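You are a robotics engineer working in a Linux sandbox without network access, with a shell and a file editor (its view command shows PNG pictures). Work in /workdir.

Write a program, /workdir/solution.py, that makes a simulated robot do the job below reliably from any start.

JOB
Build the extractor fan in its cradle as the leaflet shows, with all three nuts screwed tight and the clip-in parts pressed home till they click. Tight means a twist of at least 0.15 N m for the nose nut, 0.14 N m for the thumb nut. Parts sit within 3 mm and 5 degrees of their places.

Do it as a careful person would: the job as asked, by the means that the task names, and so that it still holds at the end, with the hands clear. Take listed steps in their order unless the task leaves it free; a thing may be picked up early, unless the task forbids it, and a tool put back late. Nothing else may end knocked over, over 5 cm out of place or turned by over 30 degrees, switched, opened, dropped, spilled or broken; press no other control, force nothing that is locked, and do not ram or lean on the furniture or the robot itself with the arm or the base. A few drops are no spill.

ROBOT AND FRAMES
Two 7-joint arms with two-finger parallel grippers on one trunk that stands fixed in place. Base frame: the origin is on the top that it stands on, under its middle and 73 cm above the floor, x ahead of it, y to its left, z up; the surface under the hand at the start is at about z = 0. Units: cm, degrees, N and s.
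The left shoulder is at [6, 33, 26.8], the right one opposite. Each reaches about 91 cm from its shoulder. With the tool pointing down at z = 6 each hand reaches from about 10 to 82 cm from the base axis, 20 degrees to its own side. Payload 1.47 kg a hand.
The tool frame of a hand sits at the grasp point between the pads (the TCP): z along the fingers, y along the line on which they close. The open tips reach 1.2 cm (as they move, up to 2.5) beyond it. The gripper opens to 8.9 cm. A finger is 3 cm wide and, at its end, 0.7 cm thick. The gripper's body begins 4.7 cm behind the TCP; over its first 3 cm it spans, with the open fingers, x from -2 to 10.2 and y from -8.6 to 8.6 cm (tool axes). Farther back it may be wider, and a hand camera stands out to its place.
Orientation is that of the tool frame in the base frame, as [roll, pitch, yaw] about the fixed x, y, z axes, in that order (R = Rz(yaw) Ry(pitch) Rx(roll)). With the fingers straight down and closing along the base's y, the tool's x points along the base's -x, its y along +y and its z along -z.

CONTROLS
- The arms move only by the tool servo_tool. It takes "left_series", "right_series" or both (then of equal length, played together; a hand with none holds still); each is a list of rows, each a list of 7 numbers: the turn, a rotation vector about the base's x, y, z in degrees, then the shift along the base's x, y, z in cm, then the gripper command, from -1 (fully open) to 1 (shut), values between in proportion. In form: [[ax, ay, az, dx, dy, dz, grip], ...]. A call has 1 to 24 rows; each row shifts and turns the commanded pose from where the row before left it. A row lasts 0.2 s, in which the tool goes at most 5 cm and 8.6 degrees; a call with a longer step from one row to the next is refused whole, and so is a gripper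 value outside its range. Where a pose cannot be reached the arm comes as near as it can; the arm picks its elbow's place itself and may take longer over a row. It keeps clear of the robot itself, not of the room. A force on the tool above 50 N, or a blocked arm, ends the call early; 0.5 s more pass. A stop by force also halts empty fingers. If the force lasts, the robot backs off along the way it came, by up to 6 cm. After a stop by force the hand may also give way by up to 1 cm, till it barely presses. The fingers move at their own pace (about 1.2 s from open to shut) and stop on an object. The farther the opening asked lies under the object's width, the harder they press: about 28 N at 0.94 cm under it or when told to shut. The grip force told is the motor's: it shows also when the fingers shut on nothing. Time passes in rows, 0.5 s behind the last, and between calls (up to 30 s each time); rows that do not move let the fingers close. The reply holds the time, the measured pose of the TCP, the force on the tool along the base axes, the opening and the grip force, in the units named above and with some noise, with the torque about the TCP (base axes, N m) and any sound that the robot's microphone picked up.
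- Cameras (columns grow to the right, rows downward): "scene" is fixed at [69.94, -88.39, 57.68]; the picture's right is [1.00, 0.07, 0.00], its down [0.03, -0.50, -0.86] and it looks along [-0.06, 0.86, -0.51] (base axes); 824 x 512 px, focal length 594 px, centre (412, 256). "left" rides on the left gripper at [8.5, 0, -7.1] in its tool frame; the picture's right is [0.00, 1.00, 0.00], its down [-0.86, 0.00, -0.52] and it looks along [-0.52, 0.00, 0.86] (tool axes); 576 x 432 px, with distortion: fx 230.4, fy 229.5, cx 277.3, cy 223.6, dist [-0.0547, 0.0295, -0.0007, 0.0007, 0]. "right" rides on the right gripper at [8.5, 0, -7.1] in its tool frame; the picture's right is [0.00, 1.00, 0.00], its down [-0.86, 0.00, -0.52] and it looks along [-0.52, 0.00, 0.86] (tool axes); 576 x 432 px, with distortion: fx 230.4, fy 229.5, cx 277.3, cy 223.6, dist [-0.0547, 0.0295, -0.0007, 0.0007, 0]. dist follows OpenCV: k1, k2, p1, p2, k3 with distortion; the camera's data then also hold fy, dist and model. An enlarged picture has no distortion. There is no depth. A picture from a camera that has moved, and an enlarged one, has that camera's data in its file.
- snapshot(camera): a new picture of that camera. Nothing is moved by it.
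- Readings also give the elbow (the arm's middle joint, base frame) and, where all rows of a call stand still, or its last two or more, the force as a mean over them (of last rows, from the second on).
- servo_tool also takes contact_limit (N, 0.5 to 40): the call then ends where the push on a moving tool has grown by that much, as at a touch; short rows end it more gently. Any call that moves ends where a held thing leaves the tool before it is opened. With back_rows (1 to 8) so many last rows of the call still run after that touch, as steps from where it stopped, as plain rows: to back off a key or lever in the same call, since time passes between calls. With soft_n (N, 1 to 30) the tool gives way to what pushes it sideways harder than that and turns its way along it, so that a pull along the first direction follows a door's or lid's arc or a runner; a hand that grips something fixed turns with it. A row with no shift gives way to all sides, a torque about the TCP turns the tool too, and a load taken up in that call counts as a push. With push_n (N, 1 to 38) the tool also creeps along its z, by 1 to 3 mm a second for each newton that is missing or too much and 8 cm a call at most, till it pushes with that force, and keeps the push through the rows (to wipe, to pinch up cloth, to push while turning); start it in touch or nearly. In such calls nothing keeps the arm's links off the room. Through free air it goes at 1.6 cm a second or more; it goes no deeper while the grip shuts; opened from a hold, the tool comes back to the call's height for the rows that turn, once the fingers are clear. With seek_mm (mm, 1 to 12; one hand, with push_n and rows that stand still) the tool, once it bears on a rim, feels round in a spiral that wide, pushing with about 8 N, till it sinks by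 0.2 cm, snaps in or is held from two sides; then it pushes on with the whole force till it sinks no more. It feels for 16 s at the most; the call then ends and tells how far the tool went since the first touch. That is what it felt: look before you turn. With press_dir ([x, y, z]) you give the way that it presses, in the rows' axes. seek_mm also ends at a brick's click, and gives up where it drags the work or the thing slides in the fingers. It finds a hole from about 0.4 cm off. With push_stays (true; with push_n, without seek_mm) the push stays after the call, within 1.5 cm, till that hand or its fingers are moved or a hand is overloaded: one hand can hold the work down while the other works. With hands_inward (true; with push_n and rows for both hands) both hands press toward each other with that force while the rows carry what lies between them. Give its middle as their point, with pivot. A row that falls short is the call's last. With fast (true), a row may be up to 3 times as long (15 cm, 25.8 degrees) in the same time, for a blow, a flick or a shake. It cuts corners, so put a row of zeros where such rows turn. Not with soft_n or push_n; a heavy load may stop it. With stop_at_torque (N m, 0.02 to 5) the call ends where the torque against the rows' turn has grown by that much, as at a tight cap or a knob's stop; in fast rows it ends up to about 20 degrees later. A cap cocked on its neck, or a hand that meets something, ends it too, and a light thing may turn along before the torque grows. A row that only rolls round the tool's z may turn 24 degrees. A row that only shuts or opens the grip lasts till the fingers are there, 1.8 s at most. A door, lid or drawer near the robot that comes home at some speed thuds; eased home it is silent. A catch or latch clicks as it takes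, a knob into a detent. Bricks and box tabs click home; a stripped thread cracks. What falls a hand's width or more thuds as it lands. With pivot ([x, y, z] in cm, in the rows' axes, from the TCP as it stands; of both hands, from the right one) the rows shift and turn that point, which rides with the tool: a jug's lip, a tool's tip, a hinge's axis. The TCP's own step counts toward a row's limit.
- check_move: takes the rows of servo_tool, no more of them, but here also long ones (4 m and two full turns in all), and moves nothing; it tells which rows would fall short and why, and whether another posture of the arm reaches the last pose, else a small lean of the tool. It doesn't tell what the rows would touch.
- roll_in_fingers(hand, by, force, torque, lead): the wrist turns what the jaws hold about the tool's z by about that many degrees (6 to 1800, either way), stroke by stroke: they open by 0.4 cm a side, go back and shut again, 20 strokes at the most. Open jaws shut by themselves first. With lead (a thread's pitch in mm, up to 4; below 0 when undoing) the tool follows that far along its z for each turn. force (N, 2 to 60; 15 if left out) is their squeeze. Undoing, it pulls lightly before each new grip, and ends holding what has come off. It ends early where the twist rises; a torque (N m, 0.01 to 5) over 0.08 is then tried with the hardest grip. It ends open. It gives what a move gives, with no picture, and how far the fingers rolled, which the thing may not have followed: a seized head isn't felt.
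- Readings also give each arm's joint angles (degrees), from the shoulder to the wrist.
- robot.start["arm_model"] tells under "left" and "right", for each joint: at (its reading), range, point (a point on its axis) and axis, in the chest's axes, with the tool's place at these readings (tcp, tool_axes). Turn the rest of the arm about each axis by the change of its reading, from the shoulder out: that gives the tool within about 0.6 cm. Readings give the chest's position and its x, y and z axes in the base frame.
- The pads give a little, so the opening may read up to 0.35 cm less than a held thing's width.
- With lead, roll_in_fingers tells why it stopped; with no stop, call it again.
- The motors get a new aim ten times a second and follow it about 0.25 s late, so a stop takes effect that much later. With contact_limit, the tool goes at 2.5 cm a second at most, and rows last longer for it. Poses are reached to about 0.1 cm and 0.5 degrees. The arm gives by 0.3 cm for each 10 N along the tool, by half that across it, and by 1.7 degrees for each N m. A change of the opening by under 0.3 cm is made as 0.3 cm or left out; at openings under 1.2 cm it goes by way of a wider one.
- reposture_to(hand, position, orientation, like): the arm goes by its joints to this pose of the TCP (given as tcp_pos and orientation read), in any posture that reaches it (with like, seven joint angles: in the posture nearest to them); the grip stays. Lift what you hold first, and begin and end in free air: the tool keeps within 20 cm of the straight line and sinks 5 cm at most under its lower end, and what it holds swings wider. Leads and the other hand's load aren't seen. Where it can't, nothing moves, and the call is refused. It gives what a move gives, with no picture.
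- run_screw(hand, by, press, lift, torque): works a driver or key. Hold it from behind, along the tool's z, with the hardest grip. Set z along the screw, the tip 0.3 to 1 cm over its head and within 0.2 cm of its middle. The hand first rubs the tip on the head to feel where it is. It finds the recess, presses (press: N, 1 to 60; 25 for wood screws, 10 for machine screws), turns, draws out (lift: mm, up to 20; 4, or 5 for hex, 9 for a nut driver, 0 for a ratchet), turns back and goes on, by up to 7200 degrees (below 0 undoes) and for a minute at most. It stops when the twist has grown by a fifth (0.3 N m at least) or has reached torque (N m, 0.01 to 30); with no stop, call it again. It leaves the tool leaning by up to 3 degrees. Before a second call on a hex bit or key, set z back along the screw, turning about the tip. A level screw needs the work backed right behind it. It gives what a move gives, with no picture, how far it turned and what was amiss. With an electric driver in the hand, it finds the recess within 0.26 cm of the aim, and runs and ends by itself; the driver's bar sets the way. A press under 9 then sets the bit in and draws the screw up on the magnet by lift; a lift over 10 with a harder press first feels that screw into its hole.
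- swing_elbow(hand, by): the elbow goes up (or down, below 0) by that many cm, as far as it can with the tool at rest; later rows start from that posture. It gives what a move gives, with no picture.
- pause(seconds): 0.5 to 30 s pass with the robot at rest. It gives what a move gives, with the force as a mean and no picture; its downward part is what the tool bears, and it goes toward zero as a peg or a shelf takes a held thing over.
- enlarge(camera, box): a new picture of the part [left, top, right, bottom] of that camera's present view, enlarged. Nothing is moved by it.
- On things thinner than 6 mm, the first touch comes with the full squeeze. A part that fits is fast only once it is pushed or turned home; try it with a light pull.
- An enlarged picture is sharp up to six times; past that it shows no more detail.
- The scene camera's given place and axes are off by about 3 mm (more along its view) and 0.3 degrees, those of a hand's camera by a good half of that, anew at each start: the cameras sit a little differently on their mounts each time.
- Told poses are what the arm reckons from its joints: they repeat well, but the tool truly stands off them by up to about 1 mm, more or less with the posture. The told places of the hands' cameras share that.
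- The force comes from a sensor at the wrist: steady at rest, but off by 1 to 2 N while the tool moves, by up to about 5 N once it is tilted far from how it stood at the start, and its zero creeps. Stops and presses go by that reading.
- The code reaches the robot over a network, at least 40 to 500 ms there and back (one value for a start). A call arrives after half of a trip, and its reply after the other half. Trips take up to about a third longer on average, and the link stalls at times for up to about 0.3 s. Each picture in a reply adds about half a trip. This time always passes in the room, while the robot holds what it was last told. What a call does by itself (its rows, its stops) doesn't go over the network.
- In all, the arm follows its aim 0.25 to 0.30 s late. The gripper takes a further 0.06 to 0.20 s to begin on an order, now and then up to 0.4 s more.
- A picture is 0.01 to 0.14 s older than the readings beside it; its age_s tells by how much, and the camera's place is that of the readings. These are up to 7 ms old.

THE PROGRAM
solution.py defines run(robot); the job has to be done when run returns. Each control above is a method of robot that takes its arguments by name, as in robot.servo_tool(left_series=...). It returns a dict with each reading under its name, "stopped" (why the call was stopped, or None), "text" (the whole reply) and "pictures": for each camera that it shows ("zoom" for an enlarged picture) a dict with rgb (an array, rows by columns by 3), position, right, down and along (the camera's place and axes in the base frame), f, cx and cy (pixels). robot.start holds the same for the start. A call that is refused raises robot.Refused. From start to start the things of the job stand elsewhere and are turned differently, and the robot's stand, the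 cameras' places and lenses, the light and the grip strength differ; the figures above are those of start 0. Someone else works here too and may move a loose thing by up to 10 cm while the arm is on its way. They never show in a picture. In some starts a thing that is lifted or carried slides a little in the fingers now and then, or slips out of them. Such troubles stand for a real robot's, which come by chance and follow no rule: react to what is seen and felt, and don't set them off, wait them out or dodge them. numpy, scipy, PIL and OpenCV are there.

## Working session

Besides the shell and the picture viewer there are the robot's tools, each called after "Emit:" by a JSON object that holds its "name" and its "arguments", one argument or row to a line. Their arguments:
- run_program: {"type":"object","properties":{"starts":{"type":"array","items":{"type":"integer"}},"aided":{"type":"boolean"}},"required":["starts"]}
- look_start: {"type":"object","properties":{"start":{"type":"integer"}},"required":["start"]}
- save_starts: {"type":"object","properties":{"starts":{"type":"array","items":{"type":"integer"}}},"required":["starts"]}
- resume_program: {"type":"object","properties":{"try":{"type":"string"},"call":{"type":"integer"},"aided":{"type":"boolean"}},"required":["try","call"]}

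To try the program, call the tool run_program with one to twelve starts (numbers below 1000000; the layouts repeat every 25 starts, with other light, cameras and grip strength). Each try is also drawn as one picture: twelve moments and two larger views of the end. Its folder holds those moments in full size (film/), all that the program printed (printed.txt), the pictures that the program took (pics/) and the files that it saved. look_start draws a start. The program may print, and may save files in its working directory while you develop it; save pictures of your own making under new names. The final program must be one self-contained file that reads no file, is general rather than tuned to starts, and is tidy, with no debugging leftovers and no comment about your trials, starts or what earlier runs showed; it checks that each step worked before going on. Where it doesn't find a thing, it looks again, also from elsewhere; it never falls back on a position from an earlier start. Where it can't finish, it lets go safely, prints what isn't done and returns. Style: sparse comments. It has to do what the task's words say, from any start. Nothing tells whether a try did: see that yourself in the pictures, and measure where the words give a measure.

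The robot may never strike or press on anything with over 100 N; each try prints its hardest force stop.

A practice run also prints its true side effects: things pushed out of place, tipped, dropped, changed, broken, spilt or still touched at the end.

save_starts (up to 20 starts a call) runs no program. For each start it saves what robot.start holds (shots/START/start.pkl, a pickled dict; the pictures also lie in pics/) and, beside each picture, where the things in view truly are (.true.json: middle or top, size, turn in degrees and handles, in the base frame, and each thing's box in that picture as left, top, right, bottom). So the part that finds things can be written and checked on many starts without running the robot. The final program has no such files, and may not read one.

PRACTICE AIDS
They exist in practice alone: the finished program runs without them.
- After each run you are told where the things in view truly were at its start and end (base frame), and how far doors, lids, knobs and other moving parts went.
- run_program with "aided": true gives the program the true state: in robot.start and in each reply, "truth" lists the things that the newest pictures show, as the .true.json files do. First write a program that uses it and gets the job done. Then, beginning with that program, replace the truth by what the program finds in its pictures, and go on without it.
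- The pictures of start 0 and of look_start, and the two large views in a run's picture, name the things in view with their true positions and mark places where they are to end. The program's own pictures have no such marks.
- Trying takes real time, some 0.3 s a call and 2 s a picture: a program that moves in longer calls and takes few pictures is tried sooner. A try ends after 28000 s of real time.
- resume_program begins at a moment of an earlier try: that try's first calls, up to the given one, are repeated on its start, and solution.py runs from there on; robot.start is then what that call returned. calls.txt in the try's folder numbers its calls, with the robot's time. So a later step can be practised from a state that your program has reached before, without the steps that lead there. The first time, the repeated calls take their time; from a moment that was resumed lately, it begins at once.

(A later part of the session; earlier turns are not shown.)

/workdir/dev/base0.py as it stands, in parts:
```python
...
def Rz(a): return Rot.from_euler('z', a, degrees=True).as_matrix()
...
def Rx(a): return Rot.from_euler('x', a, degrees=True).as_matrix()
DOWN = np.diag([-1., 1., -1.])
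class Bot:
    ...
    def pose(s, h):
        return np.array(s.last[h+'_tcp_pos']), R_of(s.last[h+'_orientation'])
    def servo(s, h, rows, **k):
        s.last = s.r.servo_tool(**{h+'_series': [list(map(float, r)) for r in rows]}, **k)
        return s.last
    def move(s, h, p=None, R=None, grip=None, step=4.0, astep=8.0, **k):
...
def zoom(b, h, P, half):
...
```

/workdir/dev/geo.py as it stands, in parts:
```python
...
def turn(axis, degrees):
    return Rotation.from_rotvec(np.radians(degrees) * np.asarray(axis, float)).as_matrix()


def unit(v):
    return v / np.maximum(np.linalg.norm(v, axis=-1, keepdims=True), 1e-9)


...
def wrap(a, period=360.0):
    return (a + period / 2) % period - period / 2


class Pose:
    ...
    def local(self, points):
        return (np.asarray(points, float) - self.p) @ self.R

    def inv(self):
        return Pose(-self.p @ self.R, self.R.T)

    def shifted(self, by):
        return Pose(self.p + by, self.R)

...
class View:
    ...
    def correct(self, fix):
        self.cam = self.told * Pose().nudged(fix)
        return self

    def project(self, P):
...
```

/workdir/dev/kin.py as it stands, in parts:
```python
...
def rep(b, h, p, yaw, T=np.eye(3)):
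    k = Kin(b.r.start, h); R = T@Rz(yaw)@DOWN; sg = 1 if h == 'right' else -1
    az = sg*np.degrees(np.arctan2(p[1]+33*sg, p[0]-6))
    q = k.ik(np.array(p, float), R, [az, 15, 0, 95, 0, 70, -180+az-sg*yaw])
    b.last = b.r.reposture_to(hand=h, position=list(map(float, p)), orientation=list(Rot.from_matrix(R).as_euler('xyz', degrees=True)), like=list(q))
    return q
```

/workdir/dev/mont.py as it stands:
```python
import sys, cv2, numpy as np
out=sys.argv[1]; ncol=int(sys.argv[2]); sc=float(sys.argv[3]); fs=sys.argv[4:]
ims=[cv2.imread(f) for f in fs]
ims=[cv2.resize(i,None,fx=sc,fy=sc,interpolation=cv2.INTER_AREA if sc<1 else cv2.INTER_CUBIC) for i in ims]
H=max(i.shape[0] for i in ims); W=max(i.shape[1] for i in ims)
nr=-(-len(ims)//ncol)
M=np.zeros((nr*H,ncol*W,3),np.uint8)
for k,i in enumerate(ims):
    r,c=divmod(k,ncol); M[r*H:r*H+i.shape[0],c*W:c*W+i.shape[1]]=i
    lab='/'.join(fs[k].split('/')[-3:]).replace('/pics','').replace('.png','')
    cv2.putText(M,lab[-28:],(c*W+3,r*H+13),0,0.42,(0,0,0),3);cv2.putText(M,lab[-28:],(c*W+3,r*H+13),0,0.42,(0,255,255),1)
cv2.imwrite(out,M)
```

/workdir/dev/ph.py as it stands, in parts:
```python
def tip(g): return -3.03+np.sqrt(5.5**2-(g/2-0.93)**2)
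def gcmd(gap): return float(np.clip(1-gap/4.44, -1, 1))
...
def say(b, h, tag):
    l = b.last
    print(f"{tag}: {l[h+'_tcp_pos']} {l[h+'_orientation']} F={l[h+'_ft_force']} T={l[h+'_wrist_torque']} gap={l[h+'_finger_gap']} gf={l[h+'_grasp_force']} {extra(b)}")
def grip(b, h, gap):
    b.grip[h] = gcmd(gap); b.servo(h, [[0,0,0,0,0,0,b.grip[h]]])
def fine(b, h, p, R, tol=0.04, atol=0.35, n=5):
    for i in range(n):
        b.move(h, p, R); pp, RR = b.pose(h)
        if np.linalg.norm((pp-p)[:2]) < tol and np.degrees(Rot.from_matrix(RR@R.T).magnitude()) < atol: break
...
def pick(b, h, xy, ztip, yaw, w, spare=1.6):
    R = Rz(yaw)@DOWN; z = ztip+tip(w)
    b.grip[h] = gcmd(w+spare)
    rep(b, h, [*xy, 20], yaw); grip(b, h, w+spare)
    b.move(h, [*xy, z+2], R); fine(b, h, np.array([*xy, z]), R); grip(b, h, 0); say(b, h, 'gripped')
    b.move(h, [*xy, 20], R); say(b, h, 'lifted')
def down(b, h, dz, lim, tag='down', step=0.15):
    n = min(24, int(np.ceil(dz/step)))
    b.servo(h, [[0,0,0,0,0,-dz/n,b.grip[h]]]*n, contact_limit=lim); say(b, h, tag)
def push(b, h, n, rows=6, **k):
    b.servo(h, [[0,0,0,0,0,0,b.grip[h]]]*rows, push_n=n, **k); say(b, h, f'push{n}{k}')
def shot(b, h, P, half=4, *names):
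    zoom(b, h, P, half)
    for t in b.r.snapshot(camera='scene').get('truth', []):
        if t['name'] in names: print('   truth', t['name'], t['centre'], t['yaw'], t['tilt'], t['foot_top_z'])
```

View /tmp/m.png

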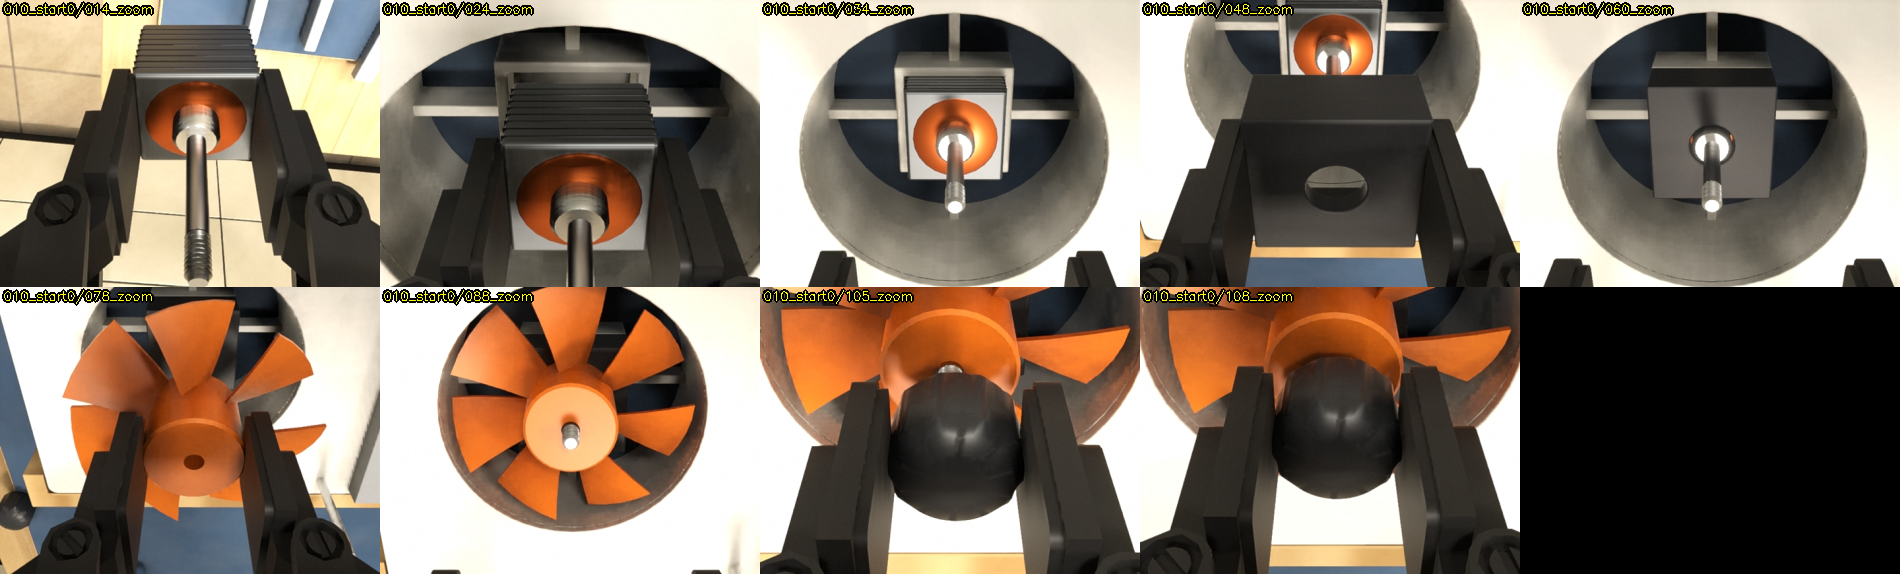

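```bash
cd /workdir/dev && cat > e6.py <<'EOF'
def run(robot):
    b = Bot(robot); h = 'left'; b.grip[h] = 1
    say(b, h, 'start')
    def tr():
        for t in b.r.snapshot(camera='scene').get('truth', []):
            if t['name'] in ('nose nut','impeller'): print('   truth', t['name'], t['centre'], t['yaw'], t['tilt'], t['foot_top_z'])
    push(b, h, 4); tr()
    for i in range(3):
        b.servo(h, [[0,0,-10,0,0,0,1]]*3, push_n=4); say(b, h, 'turn'); 
    tr()
    for i in range(5):
        b.last = robot.roll_in_fingers(hand=h, by=360, force=15, torque=0.2, lead=1.5); say(b, h, 'roll t=%s'%b.last['time_s']); tr()
EOF
cat base0.py kin.py ph.py e6.py > ../solution.py; tail -3 ../runs/010_start0/calls.txt
```

```text
90 133.4 s servo_tool
91 133.7 s enlarge
92 134.1 s snapshot
```

Emit:
{"name": "resume_program", "arguments": {
  "try": "runs/010_start0",
  "call": 92,
  "aided": true
}}

```text
start 0: the program ran to its end; ended at 285 s after 16 calls; force stops 0; side effects: none; picture: runs/011_start0/film.png
truly, at the start (base frame, cm): fan motor middle [67.7, 27.2, 4.9], turned 98.0 degrees; impeller middle [41.5, 14.4, 2.6], turned 9.0 degrees; front frame middle [47.3, -29.5, 3.4], turned 90.0 degrees; motor hood middle [52.5, 14.9, 2.2], turned 24.0 degrees; nose nut middle [69.0, 8.3, 2.2], turned 140.0 degrees; terminal block middle [39.1, -10.1, 2.0], turned 23.0 degrees; capacitor middle [35.6, -32.7, 0.9], turned 48.0 degrees; timer module middle [67.8, -13.0, 1.8], turned -31.0 degrees; wiring cover middle [64.6, -25.8, 3.0], turned -121.0 degrees; pilot lens middle [66.3, -40.5, 2.0], turned -75.0 degrees; thumb nut middle [63.3, 12.0, 2.1], turned 90.0 degrees; thumb nut middle [60.5, 17.4, 2.1], turned 105.0 degrees; grille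 slat middle [62.3, 27.5, 2.0], turned 90.0 degrees; grille slat middle [57.8, 27.5, 2.0], turned 90.0 degrees; grille slat middle [51.7, 30.3, 1.7], turned -96.0 degrees; grille slat middle [48.8, 27.5, 2.0], turned 90.0 degrees
truly, at the end (base frame, cm): fan motor middle [55.3, -7.5, 5.6], turned 89.0 degrees; impeller middle [55.3, -7.5, 6.9], turned 9.0 degrees; front frame middle [47.3, -29.5, 3.4], turned 90.0 degrees; motor hood middle [55.3, -7.5, 4.3], turned 0.0 degrees; nose nut middle [55.3, -7.5, 9.3], turned 50.0 degrees; terminal block middle [39.1, -10.1, 2.0], turned 23.0 degrees; capacitor middle [35.6, -32.7, 0.9], turned 48.0 degrees; timer module middle [67.8, -13.0, 1.8], turned -31.0 degrees; wiring cover middle [64.6, -25.8, 3.0], turned -121.0 degrees; pilot lens middle [66.3, -40.5, 2.0], turned -75.0 degrees; thumb nut middle [63.3, 12.0, 2.1], turned 90.0 degrees; thumb nut middle [60.5, 17.4, 2.1], turned 105.0 degrees; grille slat middle [62.3, 27.5, 2.0], turned 90.0 degrees; grille slat middle [57.8, 27.5, 2.0], turned 90.0 degrees; grille slat middle [51.7, 30.3, 1.7], turned -96.0 degrees; grille slat middle [48.8, 27.5, 2.0], turned 90.0 degrees
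start: [55.21, -7.53, 12.23] [179.9, 0.1, -90.0] F=[0.0, -0.1, -0.2] T=[0.02, 0.01, 0.01] gap=2.75 gf=28.1 taken
push4{}: [55.21, -7.49, 11.81] [-179.8, 0.1, -89.9] F=[-0.4, 0.5, 4.0] T=[0.09, -0.07, 0.01] gap=2.75 gf=27.5 
   truth impeller [55.2, -7.6, 6.9] 9.0 0 [5.5, 8.3]
   truth nose nut [55.2, -7.5, 9.8] 140.0 0 [8.9, 10.8]
turn: [55.25, -7.5, 11.81] [-179.8, -0.1, -120.0] F=[-0.4, -0.4, 4.2] T=[0.01, -0.03, 0.03] gap=2.75 gf=27.8 
turn: [55.23, -7.52, 11.8] [-179.7, 0.2, -149.7] F=[1.1, -0.1, 3.7] T=[0.02, 0.09, 0.03] gap=2.75 gf=28.2 
turn: [55.24, -7.53, 11.79] [-179.8, 0.1, -179.8] F=[1.3, -0.7, 3.0] T=[-0.16, 0.04, 0.03] gap=2.75 gf=27.7 
   truth impeller [55.2, -7.6, 6.9] 9.0 0 [5.5, 8.3]
   truth nose nut [55.2, -7.6, 9.8] 50.0 0 [8.9, 10.8]
roll t=169.2: [55.2, -7.53, 11.72] [-179.4, 0.2, -179.8] F=[0.2, -0.4, -0.3] T=[0.07, 0.04, 0.0] gap=4.16 gf=0.0 fingers rolled: 360.0 | strokes: 3
   truth impeller [55.2, -7.6, 6.9] 8.0 0 [5.5, 8.3]
   truth nose nut [55.3, -7.6, 9.7] 51.0 0 [8.8, 10.7]
roll t=197.9: [55.23, -7.49, 11.69] [-178.9, 0.0, -179.9] F=[0.0, -0.2, -0.3] T=[0.04, 0.01, 0.0] gap=4.16 gf=0.1 fingers rolled: 360.0 | strokes: 3
   truth impeller [55.2, -7.6, 6.9] 8.0 0 [5.5, 8.3]
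   truth nose nut [55.3, -7.6, 9.6] 51.0 0 [8.7, 10.6]
roll t=226.6: [55.24, -7.42, 11.62] [-179.0, 0.1, -179.7] F=[0.2, -0.2, 0.0] T=[0.03, 0.06, 0.01] gap=4.16 gf=0.1 fingers rolled: 360.0 | strokes: 3
   truth impeller [55.2, -7.6, 6.9] 8.0 0 [5.5, 8.3]
   truth nose nut [55.3, -7.6, 9.5] 51.0 0 [8.6, 10.5]
roll t=255.8: [55.28, -7.38, 11.54] [-178.8, -0.2, -179.8] F=[0.2, -0.1, -0.7] T=[0.02, 0.05, 0.0] gap=4.16 gf=0.1 fingers rolled: 360.0 | strokes: 3
   truth impeller [55.3, -7.5, 6.9] 9.0 0 [5.5, 8.3]
   truth nose nut [55.3, -7.5, 9.4] 50.0 0 [8.5, 10.4]
roll t=284.8: [55.3, -7.36, 11.43] [-179.3, -0.2, -179.6] F=[0.2, -0.1, -0.3] T=[0.02, 0.05, 0.0] gap=4.16 gf=0.0 fingers rolled: 360.0 | strokes: 3
   truth impeller [55.3, -7.5, 6.9] 9.0 0 [5.5, 8.3]
   truth nose nut [55.3, -7.5, 9.3] 50.0 0 [8.4, 10.3]
```

```bash
cd /workdir/dev && cat > e7.py <<'EOF'
def run(robot):
    b = Bot(robot); h = 'left'; b.grip[h] = gcmd(4.0)
    say(b, h, 'start')
    def tr():
        for t in b.r.snapshot(camera='scene').get('truth', []):
            if t['name'] in ('nose nut','impeller','fan motor'): print('   truth', t['name'], t['centre'], t['yaw'], t['tilt'], t['foot_top_z'])
    for k in range(2):
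        b.servo(h, [[0,0,20,0,0,0,b.grip[h]]]*12); say(b, h, 'back')
        fine(b, h, np.array([55.2, -7.48, 11.3]), Rz(240)@DOWN); say(b, h, 'fine')
        grip(b, h, 0); say(b, h, 'shut t=%s'%b.last['time_s'])
        for i in range(8):
            b.servo(h, [[0,0,-10,0,0,-0.1/36,1]]*3, stop_at_torque=0.1); say(b, h, 'turn')
            if b.last['stopped']: break
        if b.last['stopped']: break
        grip(b, h, 4.0); tr()
    tr()
    for i in range(3):
        b.servo(h, [[0,0,-2,0,0,0,1],[0,0,0,0,0,0,1],[0,0,0,0,0,0,1]]); say(b, h, 'nudge')
    tr()
    b.last = robot.roll_in_fingers(hand=h, by=360, force=15, torque=0.22, lead=1.0); say(b, h, 'roll t=%s'%b.last['time_s']); tr()
    b.last = robot.roll_in_fingers(hand=h, by=360, force=15, torque=0.3, lead=1.0); say(b, h, 'roll t=%s'%b.last['time_s']); tr()
    b.last = robot.roll_in_fingers(hand=h, by=360, force=15, torque=0.45, lead=1.0); say(b, h, 'roll t=%s'%b.last['time_s']); tr()
    b.last = robot.roll_in_fingers(hand=h, by=360, force=15, torque=0.7, lead=1.0); say(b, h, 'roll t=%s'%b.last['time_s']); tr()
EOF
cat base0.py kin.py ph.py e7.py > ../solution.py; tail -2 ../runs/011_start0/calls.txt
```

```text
107 284.8 s roll_in_fingers
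108 285.0 s snapshot
```

Emit:
{"name": "resume_program", "arguments": {
  "try": "runs/011_start0",
  "call": 108,
  "aided": true
}}

```text
start 0: the program ran to its end; ended at 397 s after 36 calls; force stops 0; side effects: none; picture: runs/012_start0/film.png
truly, at the start (base frame, cm): fan motor middle [67.7, 27.2, 4.9], turned 98.0 degrees; impeller middle [41.5, 14.4, 2.6], turned 9.0 degrees; front frame middle [47.3, -29.5, 3.4], turned 90.0 degrees; motor hood middle [52.5, 14.9, 2.2], turned 24.0 degrees; nose nut middle [69.0, 8.3, 2.2], turned 140.0 degrees; terminal block middle [39.1, -10.1, 2.0], turned 23.0 degrees; capacitor middle [35.6, -32.7, 0.9], turned 48.0 degrees; timer module middle [67.8, -13.0, 1.8], turned -31.0 degrees; wiring cover middle [64.6, -25.8, 3.0], turned -121.0 degrees; pilot lens middle [66.3, -40.5, 2.0], turned -75.0 degrees; thumb nut middle [63.3, 12.0, 2.1], turned 90.0 degrees; thumb nut middle [60.5, 17.4, 2.1], turned 105.0 degrees; grille slat middle [62.3, 27.5, 2.0], turned 90.0 degrees; grille slat middle [57.8, 27.5, 2.0], turned 90.0 degrees; grille slat middle [51.7, 30.3, 1.7], turned -96.0 degrees; grille slat middle [48.8, 27.5, 2.0], turned 90.0 degrees
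truly, at the end (base frame, cm): impeller middle [55.3, -7.4, 6.9], turned 9.0 degrees; front frame middle [47.3, -29.5, 3.4], turned 90.0 degrees; motor hood middle [55.3, -7.5, 4.3], turned 0.0 degrees; nose nut middle [55.3, -7.5, 9.2], turned 119.0 degrees; terminal block middle [39.1, -10.1, 2.0], turned 23.0 degrees; capacitor middle [35.6, -32.7, 0.9], turned 48.0 degrees; timer module middle [67.8, -13.0, 1.8], turned -31.0 degrees; wiring cover middle [64.6, -25.8, 3.0], turned -121.0 degrees; pilot lens middle [66.3, -40.5, 2.0], turned -75.0 degrees; thumb nut middle [63.3, 12.0, 2.1], turned 90.0 degrees; thumb nut middle [60.5, 17.4, 2.1], turned 105.0 degrees; grille slat middle [62.3, 27.5, 2.0], turned 90.0 degrees; grille slat middle [57.8, 27.5, 2.0], turned 90.0 degrees; grille slat middle [51.7, 30.3, 1.7], turned -96.0 degrees; grille slat middle [48.8, 27.5, 2.0], turned 90.0 degrees; fan housing middle [52.8, -7.5, 7.0], turned 90.0 degrees
0.09, 0.02] gap=2.75 gf=28.0 
   truth impeller [55.2, -7.4, 6.9] 9.0 0 [5.5, 8.3]
   truth nose nut [55.2, -7.5, 9.3] 170.0 0 [8.3, 10.2]
back: [55.17, -7.46, 11.31] [179.8, 0.2, 60.2] F=[-0.2, 0.1, -0.1] T=[-0.01, 0.01, 0.0] gap=3.97 gf=0.0 
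fine: [55.21, -7.48, 11.27] [-179.6, 0.1, 60.2] F=[0.3, -0.1, -0.1] T=[0.02, 0.05, 0.0] gap=3.97 gf=0.1 
shut t=319.7: [55.22, -7.48, 11.29] [-179.5, 0.1, 60.2] F=[0.2, 0.1, 1.8] T=[0.06, 0.12, 0.0] gap=2.75 gf=28.3 
turn: [55.24, -7.48, 11.28] [-179.5, 0.1, 30.7] F=[0.7, -0.5, 0.9] T=[0.04, 0.04, -0.02] gap=2.75 gf=28.2 stopped in row 3 (left hand): the torque grew by the amount asked; the commanded pose is now the measured one
   truth impeller [55.3, -7.4, 6.9] 9.0 0 [5.5, 8.3]
   truth nose nut [55.3, -7.5, 9.2] 141.0 0 [8.3, 10.2]
nudge: [55.24, -7.49, 11.28] [-179.5, 0.1, 29.0] F=[-0.3, -0.8, 0.3] T=[0.04, -0.02, 0.16] gap=2.75 gf=27.8 
nudge: [55.24, -7.49, 11.28] [-179.5, 0.1, 27.1] F=[-0.1, -0.1, 0.0] T=[0.0, 0.0, 0.19] gap=2.75 gf=27.6 
nudge: [55.24, -7.49, 11.28] [-179.5, 0.1, 25.2] F=[0.3, -0.4, -0.4] T=[0.06, 0.07, 0.21] gap=2.75 gf=27.9 
   truth impeller [55.3, -7.4, 6.9] 8.0 0 [5.5, 8.3]
   truth nose nut [55.3, -7.5, 9.2] 136.0 0 [8.3, 10.2]
roll t=338.8: [55.28, -7.51, 11.25] [-179.6, 0.0, 13.5] F=[0.4, -0.2, -0.2] T=[0.04, 0.06, 0.0] gap=4.19 gf=0.1 fingers rolled: 1.0 | strokes: 2 | stopped: the twist at the wrist rose to the torque asked for
   truth impeller [55.2, -7.4, 6.9] 11.0 0 [5.5, 8.3]
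   truth nose nut [55.2, -7.5, 9.2] 128.0 0 [8.3, 10.2]
roll t=352.1: [55.28, -7.51, 11.24] [-179.8, 0.0, 2.0] F=[0.1, -0.4, 0.0] T=[0.07, 0.03, 0.0] gap=4.16 gf=0.0 fingers rolled: 7.0 | strokes: 2 | stopped: the twist at the wrist rose to the torque asked for
   truth impeller [55.3, -7.4, 6.9] 11.0 0 [5.5, 8.3]
   truth nose nut [55.3, -7.5, 9.2] 130.0 0 [8.3, 10.2]
roll t=365.4: [55.27, -7.53, 11.21] [-179.7, -0.1, -19.4] F=[0.1, -0.1, -0.3] T=[0.02, 0.02, 0.0] gap=4.19 gf=0.1 fingers rolled: 10.0 | strokes: 2 | stopped: the twist at the wrist rose to the torque asked for
   truth impeller [55.3, -7.4, 6.9] 11.0 0 [5.5, 8.3]
   truth nose nut [55.3, -7.5, 9.2] 124.0 0 [8.3, 10.2]
roll t=396.3: [55.29, -7.48, 11.17] [-180.0, 0.1, -93.8] F=[-0.1, 0.0, -0.5] T=[0.02, -0.01, 0.0] gap=4.19 gf=0.0 fingers rolled: 229.0 | strokes: 4 | stopped: it turns too hard, or the strokes slip, at about 0.53 N m
   truth impeller [55.3, -7.4, 6.9] 9.0 0 [5.5, 8.3]
   truth nose nut [55.3, -7.5, 9.2] 119.0 0 [8.3, 10.2]
```

```bash
cd /workdir/dev
cat > e8.py <<'EOF'
def run(robot):
    b = Bot(robot); h = 'right'; b.grip['left'] = gcmd(4.2)
    b.move('left', b.pose('left')[0]+[0,0,10]); rep(b, 'left', [42, 45, 32], 60)
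    H = np.array([55.41, -7.56])
    def release(w, up=10):
        grip(b, h, w+1.0); p, R = b.pose(h); b.move(h, p-R[:,2]*3); b.move(h, p-R[:,2]*3+[0,0,up])
    def tr(*names):
        for t in b.r.snapshot(camera='scene').get('truth', []):
            if t['name'] in names: print('   truth', t['name'], t['centre'], t['yaw'], t['tilt'], t['foot_top_z'])
    def stand(name, xy, z0, yaw, w, thick, height, S):
        pick(b, h, xy, z0+0.2, yaw, w)
        shot(b, h, b.pose(h)[0]-[0,0,1.5], 2.5, name)
        rep(b, h, [*S, 15], -90); b.move(h, [*S, 1.4+tip(w)+0.5]); down(b, h, 1, 3); release(w); tr(name)
        # part's top points to the tool's back (-y); lean back 55 degrees
        T = Rx(55); R = T@Rz(-90)@DOWN
        c = np.array([*S, 0])+[0, -height/2, 1.2]
        corner = c+[0, -0.0, 0.15]
        lo = np.array([-1.55, 0, tip(w)])
        p = corner-R@lo+[0, -0.0, -0.1]
        grip(b, h, w+1.6); rep(b, h, p+[0,0,10], -90, T); b.move(h, p-R[:,2]*2+[0,0,.5], R); fine(b, h, p, R); say(b, h, 'at'); zoom(b, 'scene', p, 6)
        grip(b, h, 0); say(b, h, 'tilted grip'); b.move(h, p+[0,0,6]); tr(name); shot(b, h, b.pose(h)[0]+R[:,2]*2, 2.5)
        R2 = Rx(-90)@R; base = np.array([*S, 1.2+thick/2])+[0, height/2, 0]
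        p2 = np.array([*S, 1.2])+Rx(-90)@(p-base)
        b.move(h, p2+[0,0,6], R2); say(b, h, 'turned'); tr(name); b.move(h, p2+[0,0,.4], R2); down(b, h, 1, 3); zoom(b, 'scene', p2, 8); release(w); tr(name)
    S = (55, -47)
    stand('timer module', (67.9, -13.05), 1.2, -121+0-0 if 0 else -301+0, 3.6, 1.2, 2.5, S)
    t = [t for t in b.last.get('truth', []) or robot.snapshot(camera='scene')['truth'] if t['name'] == 'timer module']
    t = [t for t in robot.snapshot(camera='scene')['truth'] if t['name'] == 'timer module'][0]
    pick(b, h, np.array(t['centre'][:2])+[0.07, -0.07], 2.45, -180+((t['yaw']+90)%180-90), 1.2)
    P = H+[-10.6, 4.4]
    rep(b, h, [*P, 20], -180+90-0); b.move(h, [*P, 13]);
    rep(b, h, [*P, 20], -90); b.move(h, [*P, 13]); fine(b, h, np.array([*P, 8.1+0.4+1.25+tip(1.2)]), Rz(-90)@DOWN); shot(b, h, [*P, 8.5], 3, 'timer module')
    down(b, h, 2, 5); push(b, h, 10); tr('timer module'); push(b, h, 20); push(b, h, 27); tr('timer module'); release(1.2); shot(b, h, [*P, 8.5], 3, 'timer module')
EOF
sed -i 's/-121+0-0 if 0 else -301+0/-121/; s/-180+((t\[.yaw.\]+90)%180-90)/-180+((t["yaw"]+90)%180-90)/' e8.py
cat base0.py kin.py ph.py e8.py > ../solution.py; tail -1 ../runs/012_start0/calls.txt
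```

```text
144 396.6 s snapshot
```

Emit:
{"name": "resume_program", "arguments": {
  "try": "runs/012_start0",
  "call": 144,
  "aided": true
}}

```text
start 0: the program crashed; ended at 416 s after 12 calls; force stops 0; side effects: xf timer is still touched; picture: runs/013_start0/film.png
truly, at the start (base frame, cm): fan motor middle [67.7, 27.2, 4.9], turned 98.0 degrees; impeller middle [41.5, 14.4, 2.6], turned 9.0 degrees; front frame middle [47.3, -29.5, 3.4], turned 90.0 degrees; motor hood middle [52.5, 14.9, 2.2], turned 24.0 degrees; nose nut middle [69.0, 8.3, 2.2], turned 140.0 degrees; terminal block middle [39.1, -10.1, 2.0], turned 23.0 degrees; capacitor middle [35.6, -32.7, 0.9], turned 48.0 degrees; timer module middle [67.8, -13.0, 1.8], turned -31.0 degrees; wiring cover middle [64.6, -25.8, 3.0], turned -121.0 degrees; pilot lens middle [66.3, -40.5, 2.0], turned -75.0 degrees; thumb nut middle [63.3, 12.0, 2.1], turned 90.0 degrees; thumb nut middle [60.5, 17.4, 2.1], turned 105.0 degrees; grille slat middle [62.3, 27.5, 2.0], turned 90.0 degrees; grille slat middle [57.8, 27.5, 2.0], turned 90.0 degrees; grille slat middle [51.7, 30.3, 1.7], turned -96.0 degrees; grille slat middle [48.8, 27.5, 2.0], turned 90.0 degrees
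truly, at the end (base frame, cm): impeller middle [55.3, -7.5, 6.9], turned 9.0 degrees; front frame middle [47.3, -29.5, 3.4], turned 90.0 degrees; motor hood middle [55.3, -7.5, 4.3], turned 0.0 degrees; nose nut middle [55.3, -7.5, 9.2], turned 119.0 degrees; terminal block middle [39.1, -10.1, 2.0], turned 23.0 degrees; capacitor middle [35.6, -32.7, 0.9], turned 48.0 degrees; timer module middle [67.2, -13.4, 16.7], turned -30.0 degrees; wiring cover middle [64.6, -25.8, 3.0], turned -121.0 degrees; pilot lens middle [66.3, -40.5, 2.0], turned -75.0 degrees; thumb nut middle [63.3, 12.0, 2.1], turned 90.0 degrees; thumb nut middle [60.5, 17.4, 2.1], turned 105.0 degrees; grille slat middle [62.3, 27.5, 2.0], turned 90.0 degrees; grille slat middle [57.8, 27.5, 2.0], turned 90.0 degrees; grille slat middle [51.7, 30.3, 1.7], turned -96.0 degrees; grille slat middle [48.8, 27.5, 2.0], turned 90.0 degrees; grille slat middle [44.3, 27.5, 2.0], turned 90.0 degrees
gripped: [67.71, -12.74, 3.85] [-179.8, 0.0, 59.0] F=[5.0, 0.7, 14.4] T=[0.35, 0.68, -0.17] gap=3.6 gf=28.4 
lifted: [67.35, -13.23, 18.75] [179.5, 0.4, 59.2] F=[-0.1, -0.7, -0.2] T=[0.12, -0.03, -0.01] gap=3.6 gf=28.0 
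Traceback (most recent call last):
  File "solution.py", line 150, in run
    stand('timer module', (67.9, -13.05), 1.2, -121, 3.6, 1.2, 2.5, S)
    ~~~~~^^^^^^^^^^^^^^^^^^^^^^^^^^^^^^^^^^^^^^^^^^^^^^^^^^^^^^^^^^^^^
  File "solution.py", line 136, in stand
    shot(b, h, b.pose(h)[0]-[0,0,1.5], 2.5, name)
    ~~~~^^^^^^^^^^^^^^^^^^^^^^^^^^^^^^^^^^^^^^^^^
  File "solution.py", line 122, in shot
    zoom(b, h, P, half)
    ~~~~^^^^^^^^^^^^^^^
  File "solution.py", line 56, in zoom
    c = cam_of(b, h) if h != 'scene' else b.r.start['pictures']['scene']
        ~~~~~~^^^^^^
  File "solution.py", line 47, in cam_of
    c0 = b.r.start['pictures'][h]
         ~~~~~~~~~~~~~~~~~~~~~^^^
KeyError: 'right'
```

```bash
cd /workdir/dev
cat > arm.py <<'EOF'
class Link:
    """The robot and its latest reply."""

    def __init__(self, robot):
        self.robot, self.reply, self.snaps = robot, robot.start, 0

    def call(self, name, **arguments):
        self.reply = getattr(self.robot, name)(**arguments)
        heard = [line for line in self.reply['text'].splitlines() if line.startswith('heard')]
        self.snaps += any('snap' in line or 'click' in line for line in heard)
        return self.reply


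def tip_reach(gap):
    return np.sqrt(5.5 ** 2 - (gap / 2 - 0.93) ** 2) - 3.03


class Arm:
    def __init__(self, link, side):
        self.link, self.side, self.sign = link, side, 1 if side == 'left' else -1
        start = link.robot.start
        model = start['arm_model'][side]
        chest = np.array(start['chest position'])
        self.home, self.limits = np.array(model['at']), np.array(model['range'])
        self.pivots, self.axes = np.array(model['point']) + chest, unit(np.array(model['axis']))
        self.zero = Pose(model['tcp'] + chest, Rotation.from_matrix(np.transpose(model['tool_axes'])).as_matrix())
        self.shoulder = self.pivots[0]
        self.lens = View(start['pictures'][side])
        self.mount = self.pose.inv() * self.lens.told
        self.fix = np.zeros(6)
        self.command = -1.0

    def read(self, key):
        return np.array(self.link.reply[f'{self.side}_{key}'], float)

    @property
    def pose(self):
        return Pose(self.read('tcp_pos'), Rotation.from_euler('xyz', self.read('orientation'), degrees=True).as_matrix())

    @property
    def gap(self):
        return float(self.read('finger_gap'))

    def forward(self, q):
        frame, pivots, axes = Pose(), [], []
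        for pivot, axis, R in zip(self.pivots, self.axes,
                                  Rotation.from_rotvec(self.axes * np.radians(q - self.home)[:, None]).as_matrix()):
            pivots.append(frame(pivot))
            axes.append(frame.R @ axis)
            frame = frame * Pose(pivot - R @ pivot, R)
        return frame * self.zero, np.array(pivots), np.array(axes)

    def solve(self, pose):
        """Joint angles with the elbow straight up, or None where the pose is not within comfortable reach."""
        wrist = pose([0, 0, -24.5]) - self.shoulder
        if np.linalg.norm(wrist) > 74:
            return None
        bearing = -self.sign * np.degrees(np.arctan2(wrist[1], wrist[0]))
        yaw = Pose(R=pose.R @ DOWN).yaw
        q = np.array([bearing, 15, 0, 95, 0, 70, wrap(bearing - 180 + self.sign * yaw)])
        free = [0, 1, 3, 4, 5, 6]
        for _ in range(30):
            now, pivots, axes = self.forward(q)
            error = np.r_[(pose.p - now.p) / 30, Rotation.from_matrix(pose.R @ now.R.T).as_rotvec()]
            if np.abs(error).max() < 1e-3:
                q[6] = wrap(q[6])
                easy = 34 < q[3] < 168 and abs(q[4]) < 110 and 15 < q[5] < 160 and abs(q[6]) < 152 and abs(q[1]) < 100
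                return q if easy else None
            J = np.c_[np.cross(axes, now.p - pivots) / 30, axes].T[:, free]
            step = np.degrees(np.linalg.solve(J.T @ J + 1e-3 * np.eye(6), J.T @ error))
            q[free] += step * min(1, 25 / np.abs(step).max())
        return None

    def servo(self, rows, **options):
        rows = [[float(v) for v in row] + [self.command] for row in rows]
        for i in range(0, len(rows), 24):
            if self.link.call('servo_tool', **{f'{self.side}_series': rows[i:i + 24]}, **options)['stopped']:
                return False
        return True

    def move(self, pose, step=4.0, **options):
        now = self.pose
        shift, rotation = pose.p - now.p, Rotation.from_matrix(pose.R @ now.R.T).as_rotvec(degrees=True)
        n = int(np.ceil(max(np.linalg.norm(shift) / step, np.linalg.norm(rotation) / 8, 1e-6)))
        return self.servo([np.r_[rotation, shift] / n] * n, **options)

    def shift(self, by, step=4.0, **options):
        return self.move(self.pose.shifted(by), step, **options)

    def swing(self, pose):
        q = self.solve(pose)
        if q is None:
            return False
        try:
            angles = Rotation.from_matrix(pose.R).as_euler('xyz', degrees=True)
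            return not self.link.call('reposture_to', hand=self.side, position=pose.p.tolist(),
                                      orientation=angles.tolist(), like=q.tolist())['stopped']
        except self.link.robot.Refused:
            return False

    def open(self, gap):
        self.command = float(np.clip(1 - gap / 4.44, -1, 1))
        self.servo([np.zeros(6)])

    def look(self, points, margin=0.5):
        """An enlarged picture that holds these points."""
        self.lens.cam = self.pose * self.mount
        points = np.atleast_2d(points)
        uv = self.lens.project(points)
        size = np.array(self.lens.rgb.shape[1::-1], float)
        pad = margin * self.lens.f[0] / max(self.lens.cam.local(points)[:, 2].min(), 5)
        low, high = np.clip(uv.min(0) - pad, 0, size), np.clip(uv.max(0) + pad, 0, size)
        half = size / 2 * np.clip(((high - low) / size).max(), 1 / 6, 1)
        middle = np.clip((low + high) / 2, half, size - half)
        frame = [int(round(v)) for v in np.r_[middle - half, middle + half]]
        picture = self.link.call('enlarge', camera=self.side, box=frame)['pictures']['zoom']
        return View(picture, (self.pose, self.gap)).correct(self.fix)

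    def viewpoint(self, target, yaw, distance, lean=0.0, slant=20.0):
        """The tool pose that has the target this far from the camera and this far off the tool's axis."""
        R = turn(Z, yaw) @ turn(Y, lean) @ DOWN
        sight = R @ turn(Y, -slant) @ Z
        return Pose(target - distance * sight - R @ self.mount.p, R)
EOF
cat > e9.py <<'EOF'
import pickle
def run(robot):
    link = Link(robot); L, R = Arm(link, 'left'), Arm(link, 'right'); log = []
    T = [t for t in robot.start['truth'] if t['name'] == 'grille slat' and abs(t['yaw']-90) < .1 and t['tilt'] == 0]
    H = np.array([55.3, -7.5, 7.1])
    if T[0]['centre'][1] < 25: H[1] -= 5
    if abs((T[0]['centre'][0]-48.8+2.25) % 4.5-2.25) > 0.2: H[0] -= 5
    print(H)
    corners = lambda x0, x1, y0, y1, z: np.array([[x, y, z] for x in (x0, x1) for y in (y0, y1)])
    def park(a): print('park', a.swing(Pose([36, 46*a.sign, 32], turn(Z, 70*a.sign)@DOWN)))
    park(L)
    for a in (R, L):
        for yaw, lean in ((40, 0), (160, 15), (270, -10)):
            for d in (30, 28, 26, 24):
                ok = a.swing(a.viewpoint(H-[2.5, 0, 0], a.sign*yaw, d, lean))
                if ok: break
            print(a.side, yaw, ok, d, a.pose.p)
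            log.append((a.side, 'housing', a.look(H+corners(-13, 8, -8, 8, 0))))
        yc = H[1]+a.sign*28
        for yaw, x, lean in ((180, 54, 10), (30, 49, 10)):
            ok = a.swing(Pose([x, yc, 33], turn(Z, a.sign*yaw)@turn(Y, lean)@DOWN)); print(a.side, 'survey', yaw, ok)
            for x0, x1 in ((26, 53), (49, 76)):
                log.append((a.side, 'survey', a.look(corners(x0, x1, yc-19, yc+19, 1.2), 0)))
        park(a)
    for l in log: l[2].image = None
    pickle.dump([(s, n, dict(rgb=v.rgb, position=v.told.p, right=v.told.R[:,0], down=v.told.R[:,1], along=v.told.R[:,2], f=v.f[0], fy=v.f[1], cx=v.centre[0]+.5, cy=v.centre[1]+.5), (v.tool[0].p, v.tool[0].R, v.tool[1])) for s, n, v in log], open('log.pkl', 'wb'))
EOF
cat geo.py arm.py e9.py > ../solution.py
```

```text
(no output)
```

Emit:
{"name": "run_program", "arguments": {
  "starts": [1,10],
  "aided": true
}}

```text
start 1: the program crashed; ended at 5 s after 3 calls; force stops 0; side effects: none; picture: runs/014_start1/film.png
truly, at the start (base frame, cm): fan motor middle [72.3, -6.0, 4.0], turned 29.0 degrees; impeller middle [35.5, 26.0, 2.2], turned 165.0 degrees; front frame middle [49.1, -31.8, 3.4], turned 87.0 degrees; motor hood middle [54.3, 14.2, 2.2], turned -11.0 degrees; nose nut middle [70.7, 15.5, 1.0], turned -64.0 degrees; terminal block middle [42.0, -44.0, 2.0], turned -72.0 degrees; capacitor middle [38.7, -17.6, 2.1], turned -86.0 degrees; timer module middle [55.8, -19.8, 1.8], turned -58.0 degrees; wiring cover middle [65.4, -40.1, 3.0], turned 66.0 degrees; pilot lens middle [36.3, -33.9, 0.8], turned -63.0 degrees; thumb nut middle [63.3, 12.0, 2.1], turned 90.0 degrees; thumb nut middle [63.3, 17.2, 2.1], turned 90.0 degrees; grille slat middle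 [62.3, 27.5, 2.0], turned 90.0 degrees; grille slat middle [56.0, 24.6, 1.7], turned 91.0 degrees; grille slat middle [53.3, 27.5, 2.0], turned 90.0 degrees; grille slat middle [48.8, 27.5, 2.0], turned 90.0 degrees
truly, at the end (base frame, cm): fan motor middle [72.3, -6.0, 4.0], turned 29.0 degrees; impeller middle [35.5, 26.0, 2.2], turned 165.0 degrees; front frame middle [49.1, -31.8, 3.4], turned 87.0 degrees; motor hood middle [54.3, 14.2, 2.2], turned -11.0 degrees; nose nut middle [70.7, 15.5, 1.0], turned -64.0 degrees; terminal block middle [42.0, -44.0, 2.0], turned -72.0 degrees; capacitor middle [38.7, -17.6, 2.1], turned -86.0 degrees; timer module middle [55.8, -19.8, 1.8], turned -58.0 degrees; wiring cover middle [65.4, -40.1, 3.0], turned 66.0 degrees; pilot lens middle [36.3, -33.9, 0.8], turned -63.0 degrees; thumb nut middle [63.3, 12.0, 2.1], turned 90.0 degrees; thumb nut middle [63.3, 17.2, 2.1], turned 90.0 degrees; grille slat middle [62.3, 27.5, 2.0], turned 90.0 degrees; grille slat middle [56.0, 24.6, 1.7], turned 91.0 degrees; grille slat middle [53.3, 27.5, 2.0], turned 90.0 degrees; grille slat middle [48.8, 27.5, 2.0], turned 90.0 degrees
[55.3 -7.5  7.1]
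park True
right 40 True 30 [51.53 -6.29 28.16]
Traceback (most recent call last):
  File "solution.py", line 338, in run
    log.append((a.side, 'housing', a.look(H+corners(-13, 8, -8, 8, 0))))
                                   ~~~~~~^^^^^^^^^^^^^^^^^^^^^^^^^^^^^
  File "solution.py", line 314, in look
    return View(picture, (self.pose, self.gap)).correct(self.fix)
                          ^^^^^^^^^
  File "solution.py", line 235, in pose
    return Pose(self.read('tcp_pos'), Rotation.from_euler('xyz', self.read('orientation'), degrees=True).as_matrix())
                ~~~~~~~~~^^^^^^^^^^^
  File "solution.py", line 231, in read
    return np.array(self.link.reply[f'{self.side}_{key}'], float)
                    ~~~~~~~~~~~~~~~^^^^^^^^^^^^^^^^^^^^^^
KeyError: 'right_tcp_pos'

start 10: the program crashed; ended at 4 s after 3 calls; force stops 0; side effects: none; picture: runs/014_start10/film.png
truly, at the start (base frame, cm): fan motor middle [62.8, 7.2, 4.9], turned -154.0 degrees; impeller middle [30.4, 25.9, 2.2], turned -31.0 degrees; front frame middle [42.9, -30.2, 3.4], turned 0.0 degrees; motor hood middle [44.8, 8.3, 2.2], turned 134.0 degrees; nose nut middle [62.0, 15.9, 2.2], turned -87.0 degrees; terminal block middle [47.8, -44.9, 2.0], turned 107.0 degrees; capacitor middle [41.0, -46.8, 2.1], turned -60.0 degrees; timer module middle [35.5, -45.6, 1.8], turned -69.0 degrees; wiring cover middle [61.2, -37.3, 3.0], turned -88.0 degrees; pilot lens middle [51.5, -44.6, 2.0], turned 88.0 degrees; thumb nut middle [39.3, 11.6, 2.1], turned 178.0 degrees; thumb nut middle [52.5, 7.9, 2.1], turned -87.0 degrees; grille slat middle [57.3, 22.5, 2.0], turned 90.0 degrees; grille slat middle [52.8, 22.5, 2.0], turned 90.0 degrees; grille slat middle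 [48.3, 22.5, 2.0], turned 90.0 degrees; grille slat middle [43.8, 22.5, 2.0], turned 90.0 degrees
truly, at the end (base frame, cm): fan motor middle [62.8, 7.2, 4.9], turned -154.0 degrees; impeller middle [30.4, 25.9, 2.2], turned -31.0 degrees; front frame middle [42.9, -30.2, 3.4], turned 0.0 degrees; motor hood middle [44.8, 8.3, 2.2], turned 134.0 degrees; nose nut middle [62.0, 15.9, 2.2], turned -87.0 degrees; terminal block middle [47.8, -44.9, 2.0], turned 107.0 degrees; capacitor middle [41.0, -46.8, 2.1], turned -60.0 degrees; timer module middle [35.5, -45.6, 1.8], turned -69.0 degrees; wiring cover middle [61.2, -37.3, 3.0], turned -88.0 degrees; pilot lens middle [51.5, -44.6, 2.0], turned 88.0 degrees; thumb nut middle [39.3, 11.6, 2.1], turned 178.0 degrees; thumb nut middle [52.5, 7.9, 2.1], turned -87.0 degrees; grille slat middle [57.3, 22.5, 2.0], turned 90.0 degrees; grille slat middle [52.8, 22.5, 2.0], turned 90.0 degrees; grille slat middle [48.3, 22.5, 2.0], turned 90.0 degrees; grille slat middle [43.8, 22.5, 2.0], turned 90.0 degrees
[ 50.3 -12.5   7.1]
park True
right 40 True 30 [ 46.48 -11.29  28.15]
Traceback (most recent call last):
  File "solution.py", line 338, in run
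    log.append((a.side, 'housing', a.look(H+corners(-13, 8, -8, 8, 0))))
                                   ~~~~~~^^^^^^^^^^^^^^^^^^^^^^^^^^^^^
  File "solution.py", line 314, in look
    return View(picture, (self.pose, self.gap)).correct(self.fix)
                          ^^^^^^^^^
  File "solution.py", line 235, in pose
    return Pose(self.read('tcp_pos'), Rotation.from_euler('xyz', self.read('orientation'), degrees=True).as_matrix())
                ~~~~~~~~~^^^^^^^^^^^
  File "solution.py", line 231, in read
    return np.array(self.link.reply[f'{self.side}_{key}'], float)
                    ~~~~~~~~~~~~~~~^^^^^^^^^^^^^^^^^^^^^^
KeyError: 'right_tcp_pos'
```

```bash
cd /workdir; python3 dev/mont.py /tmp/m.png 5 0.66 $(ls runs/*start10/pics/*zoom.png)
```

```text
(no output)
```

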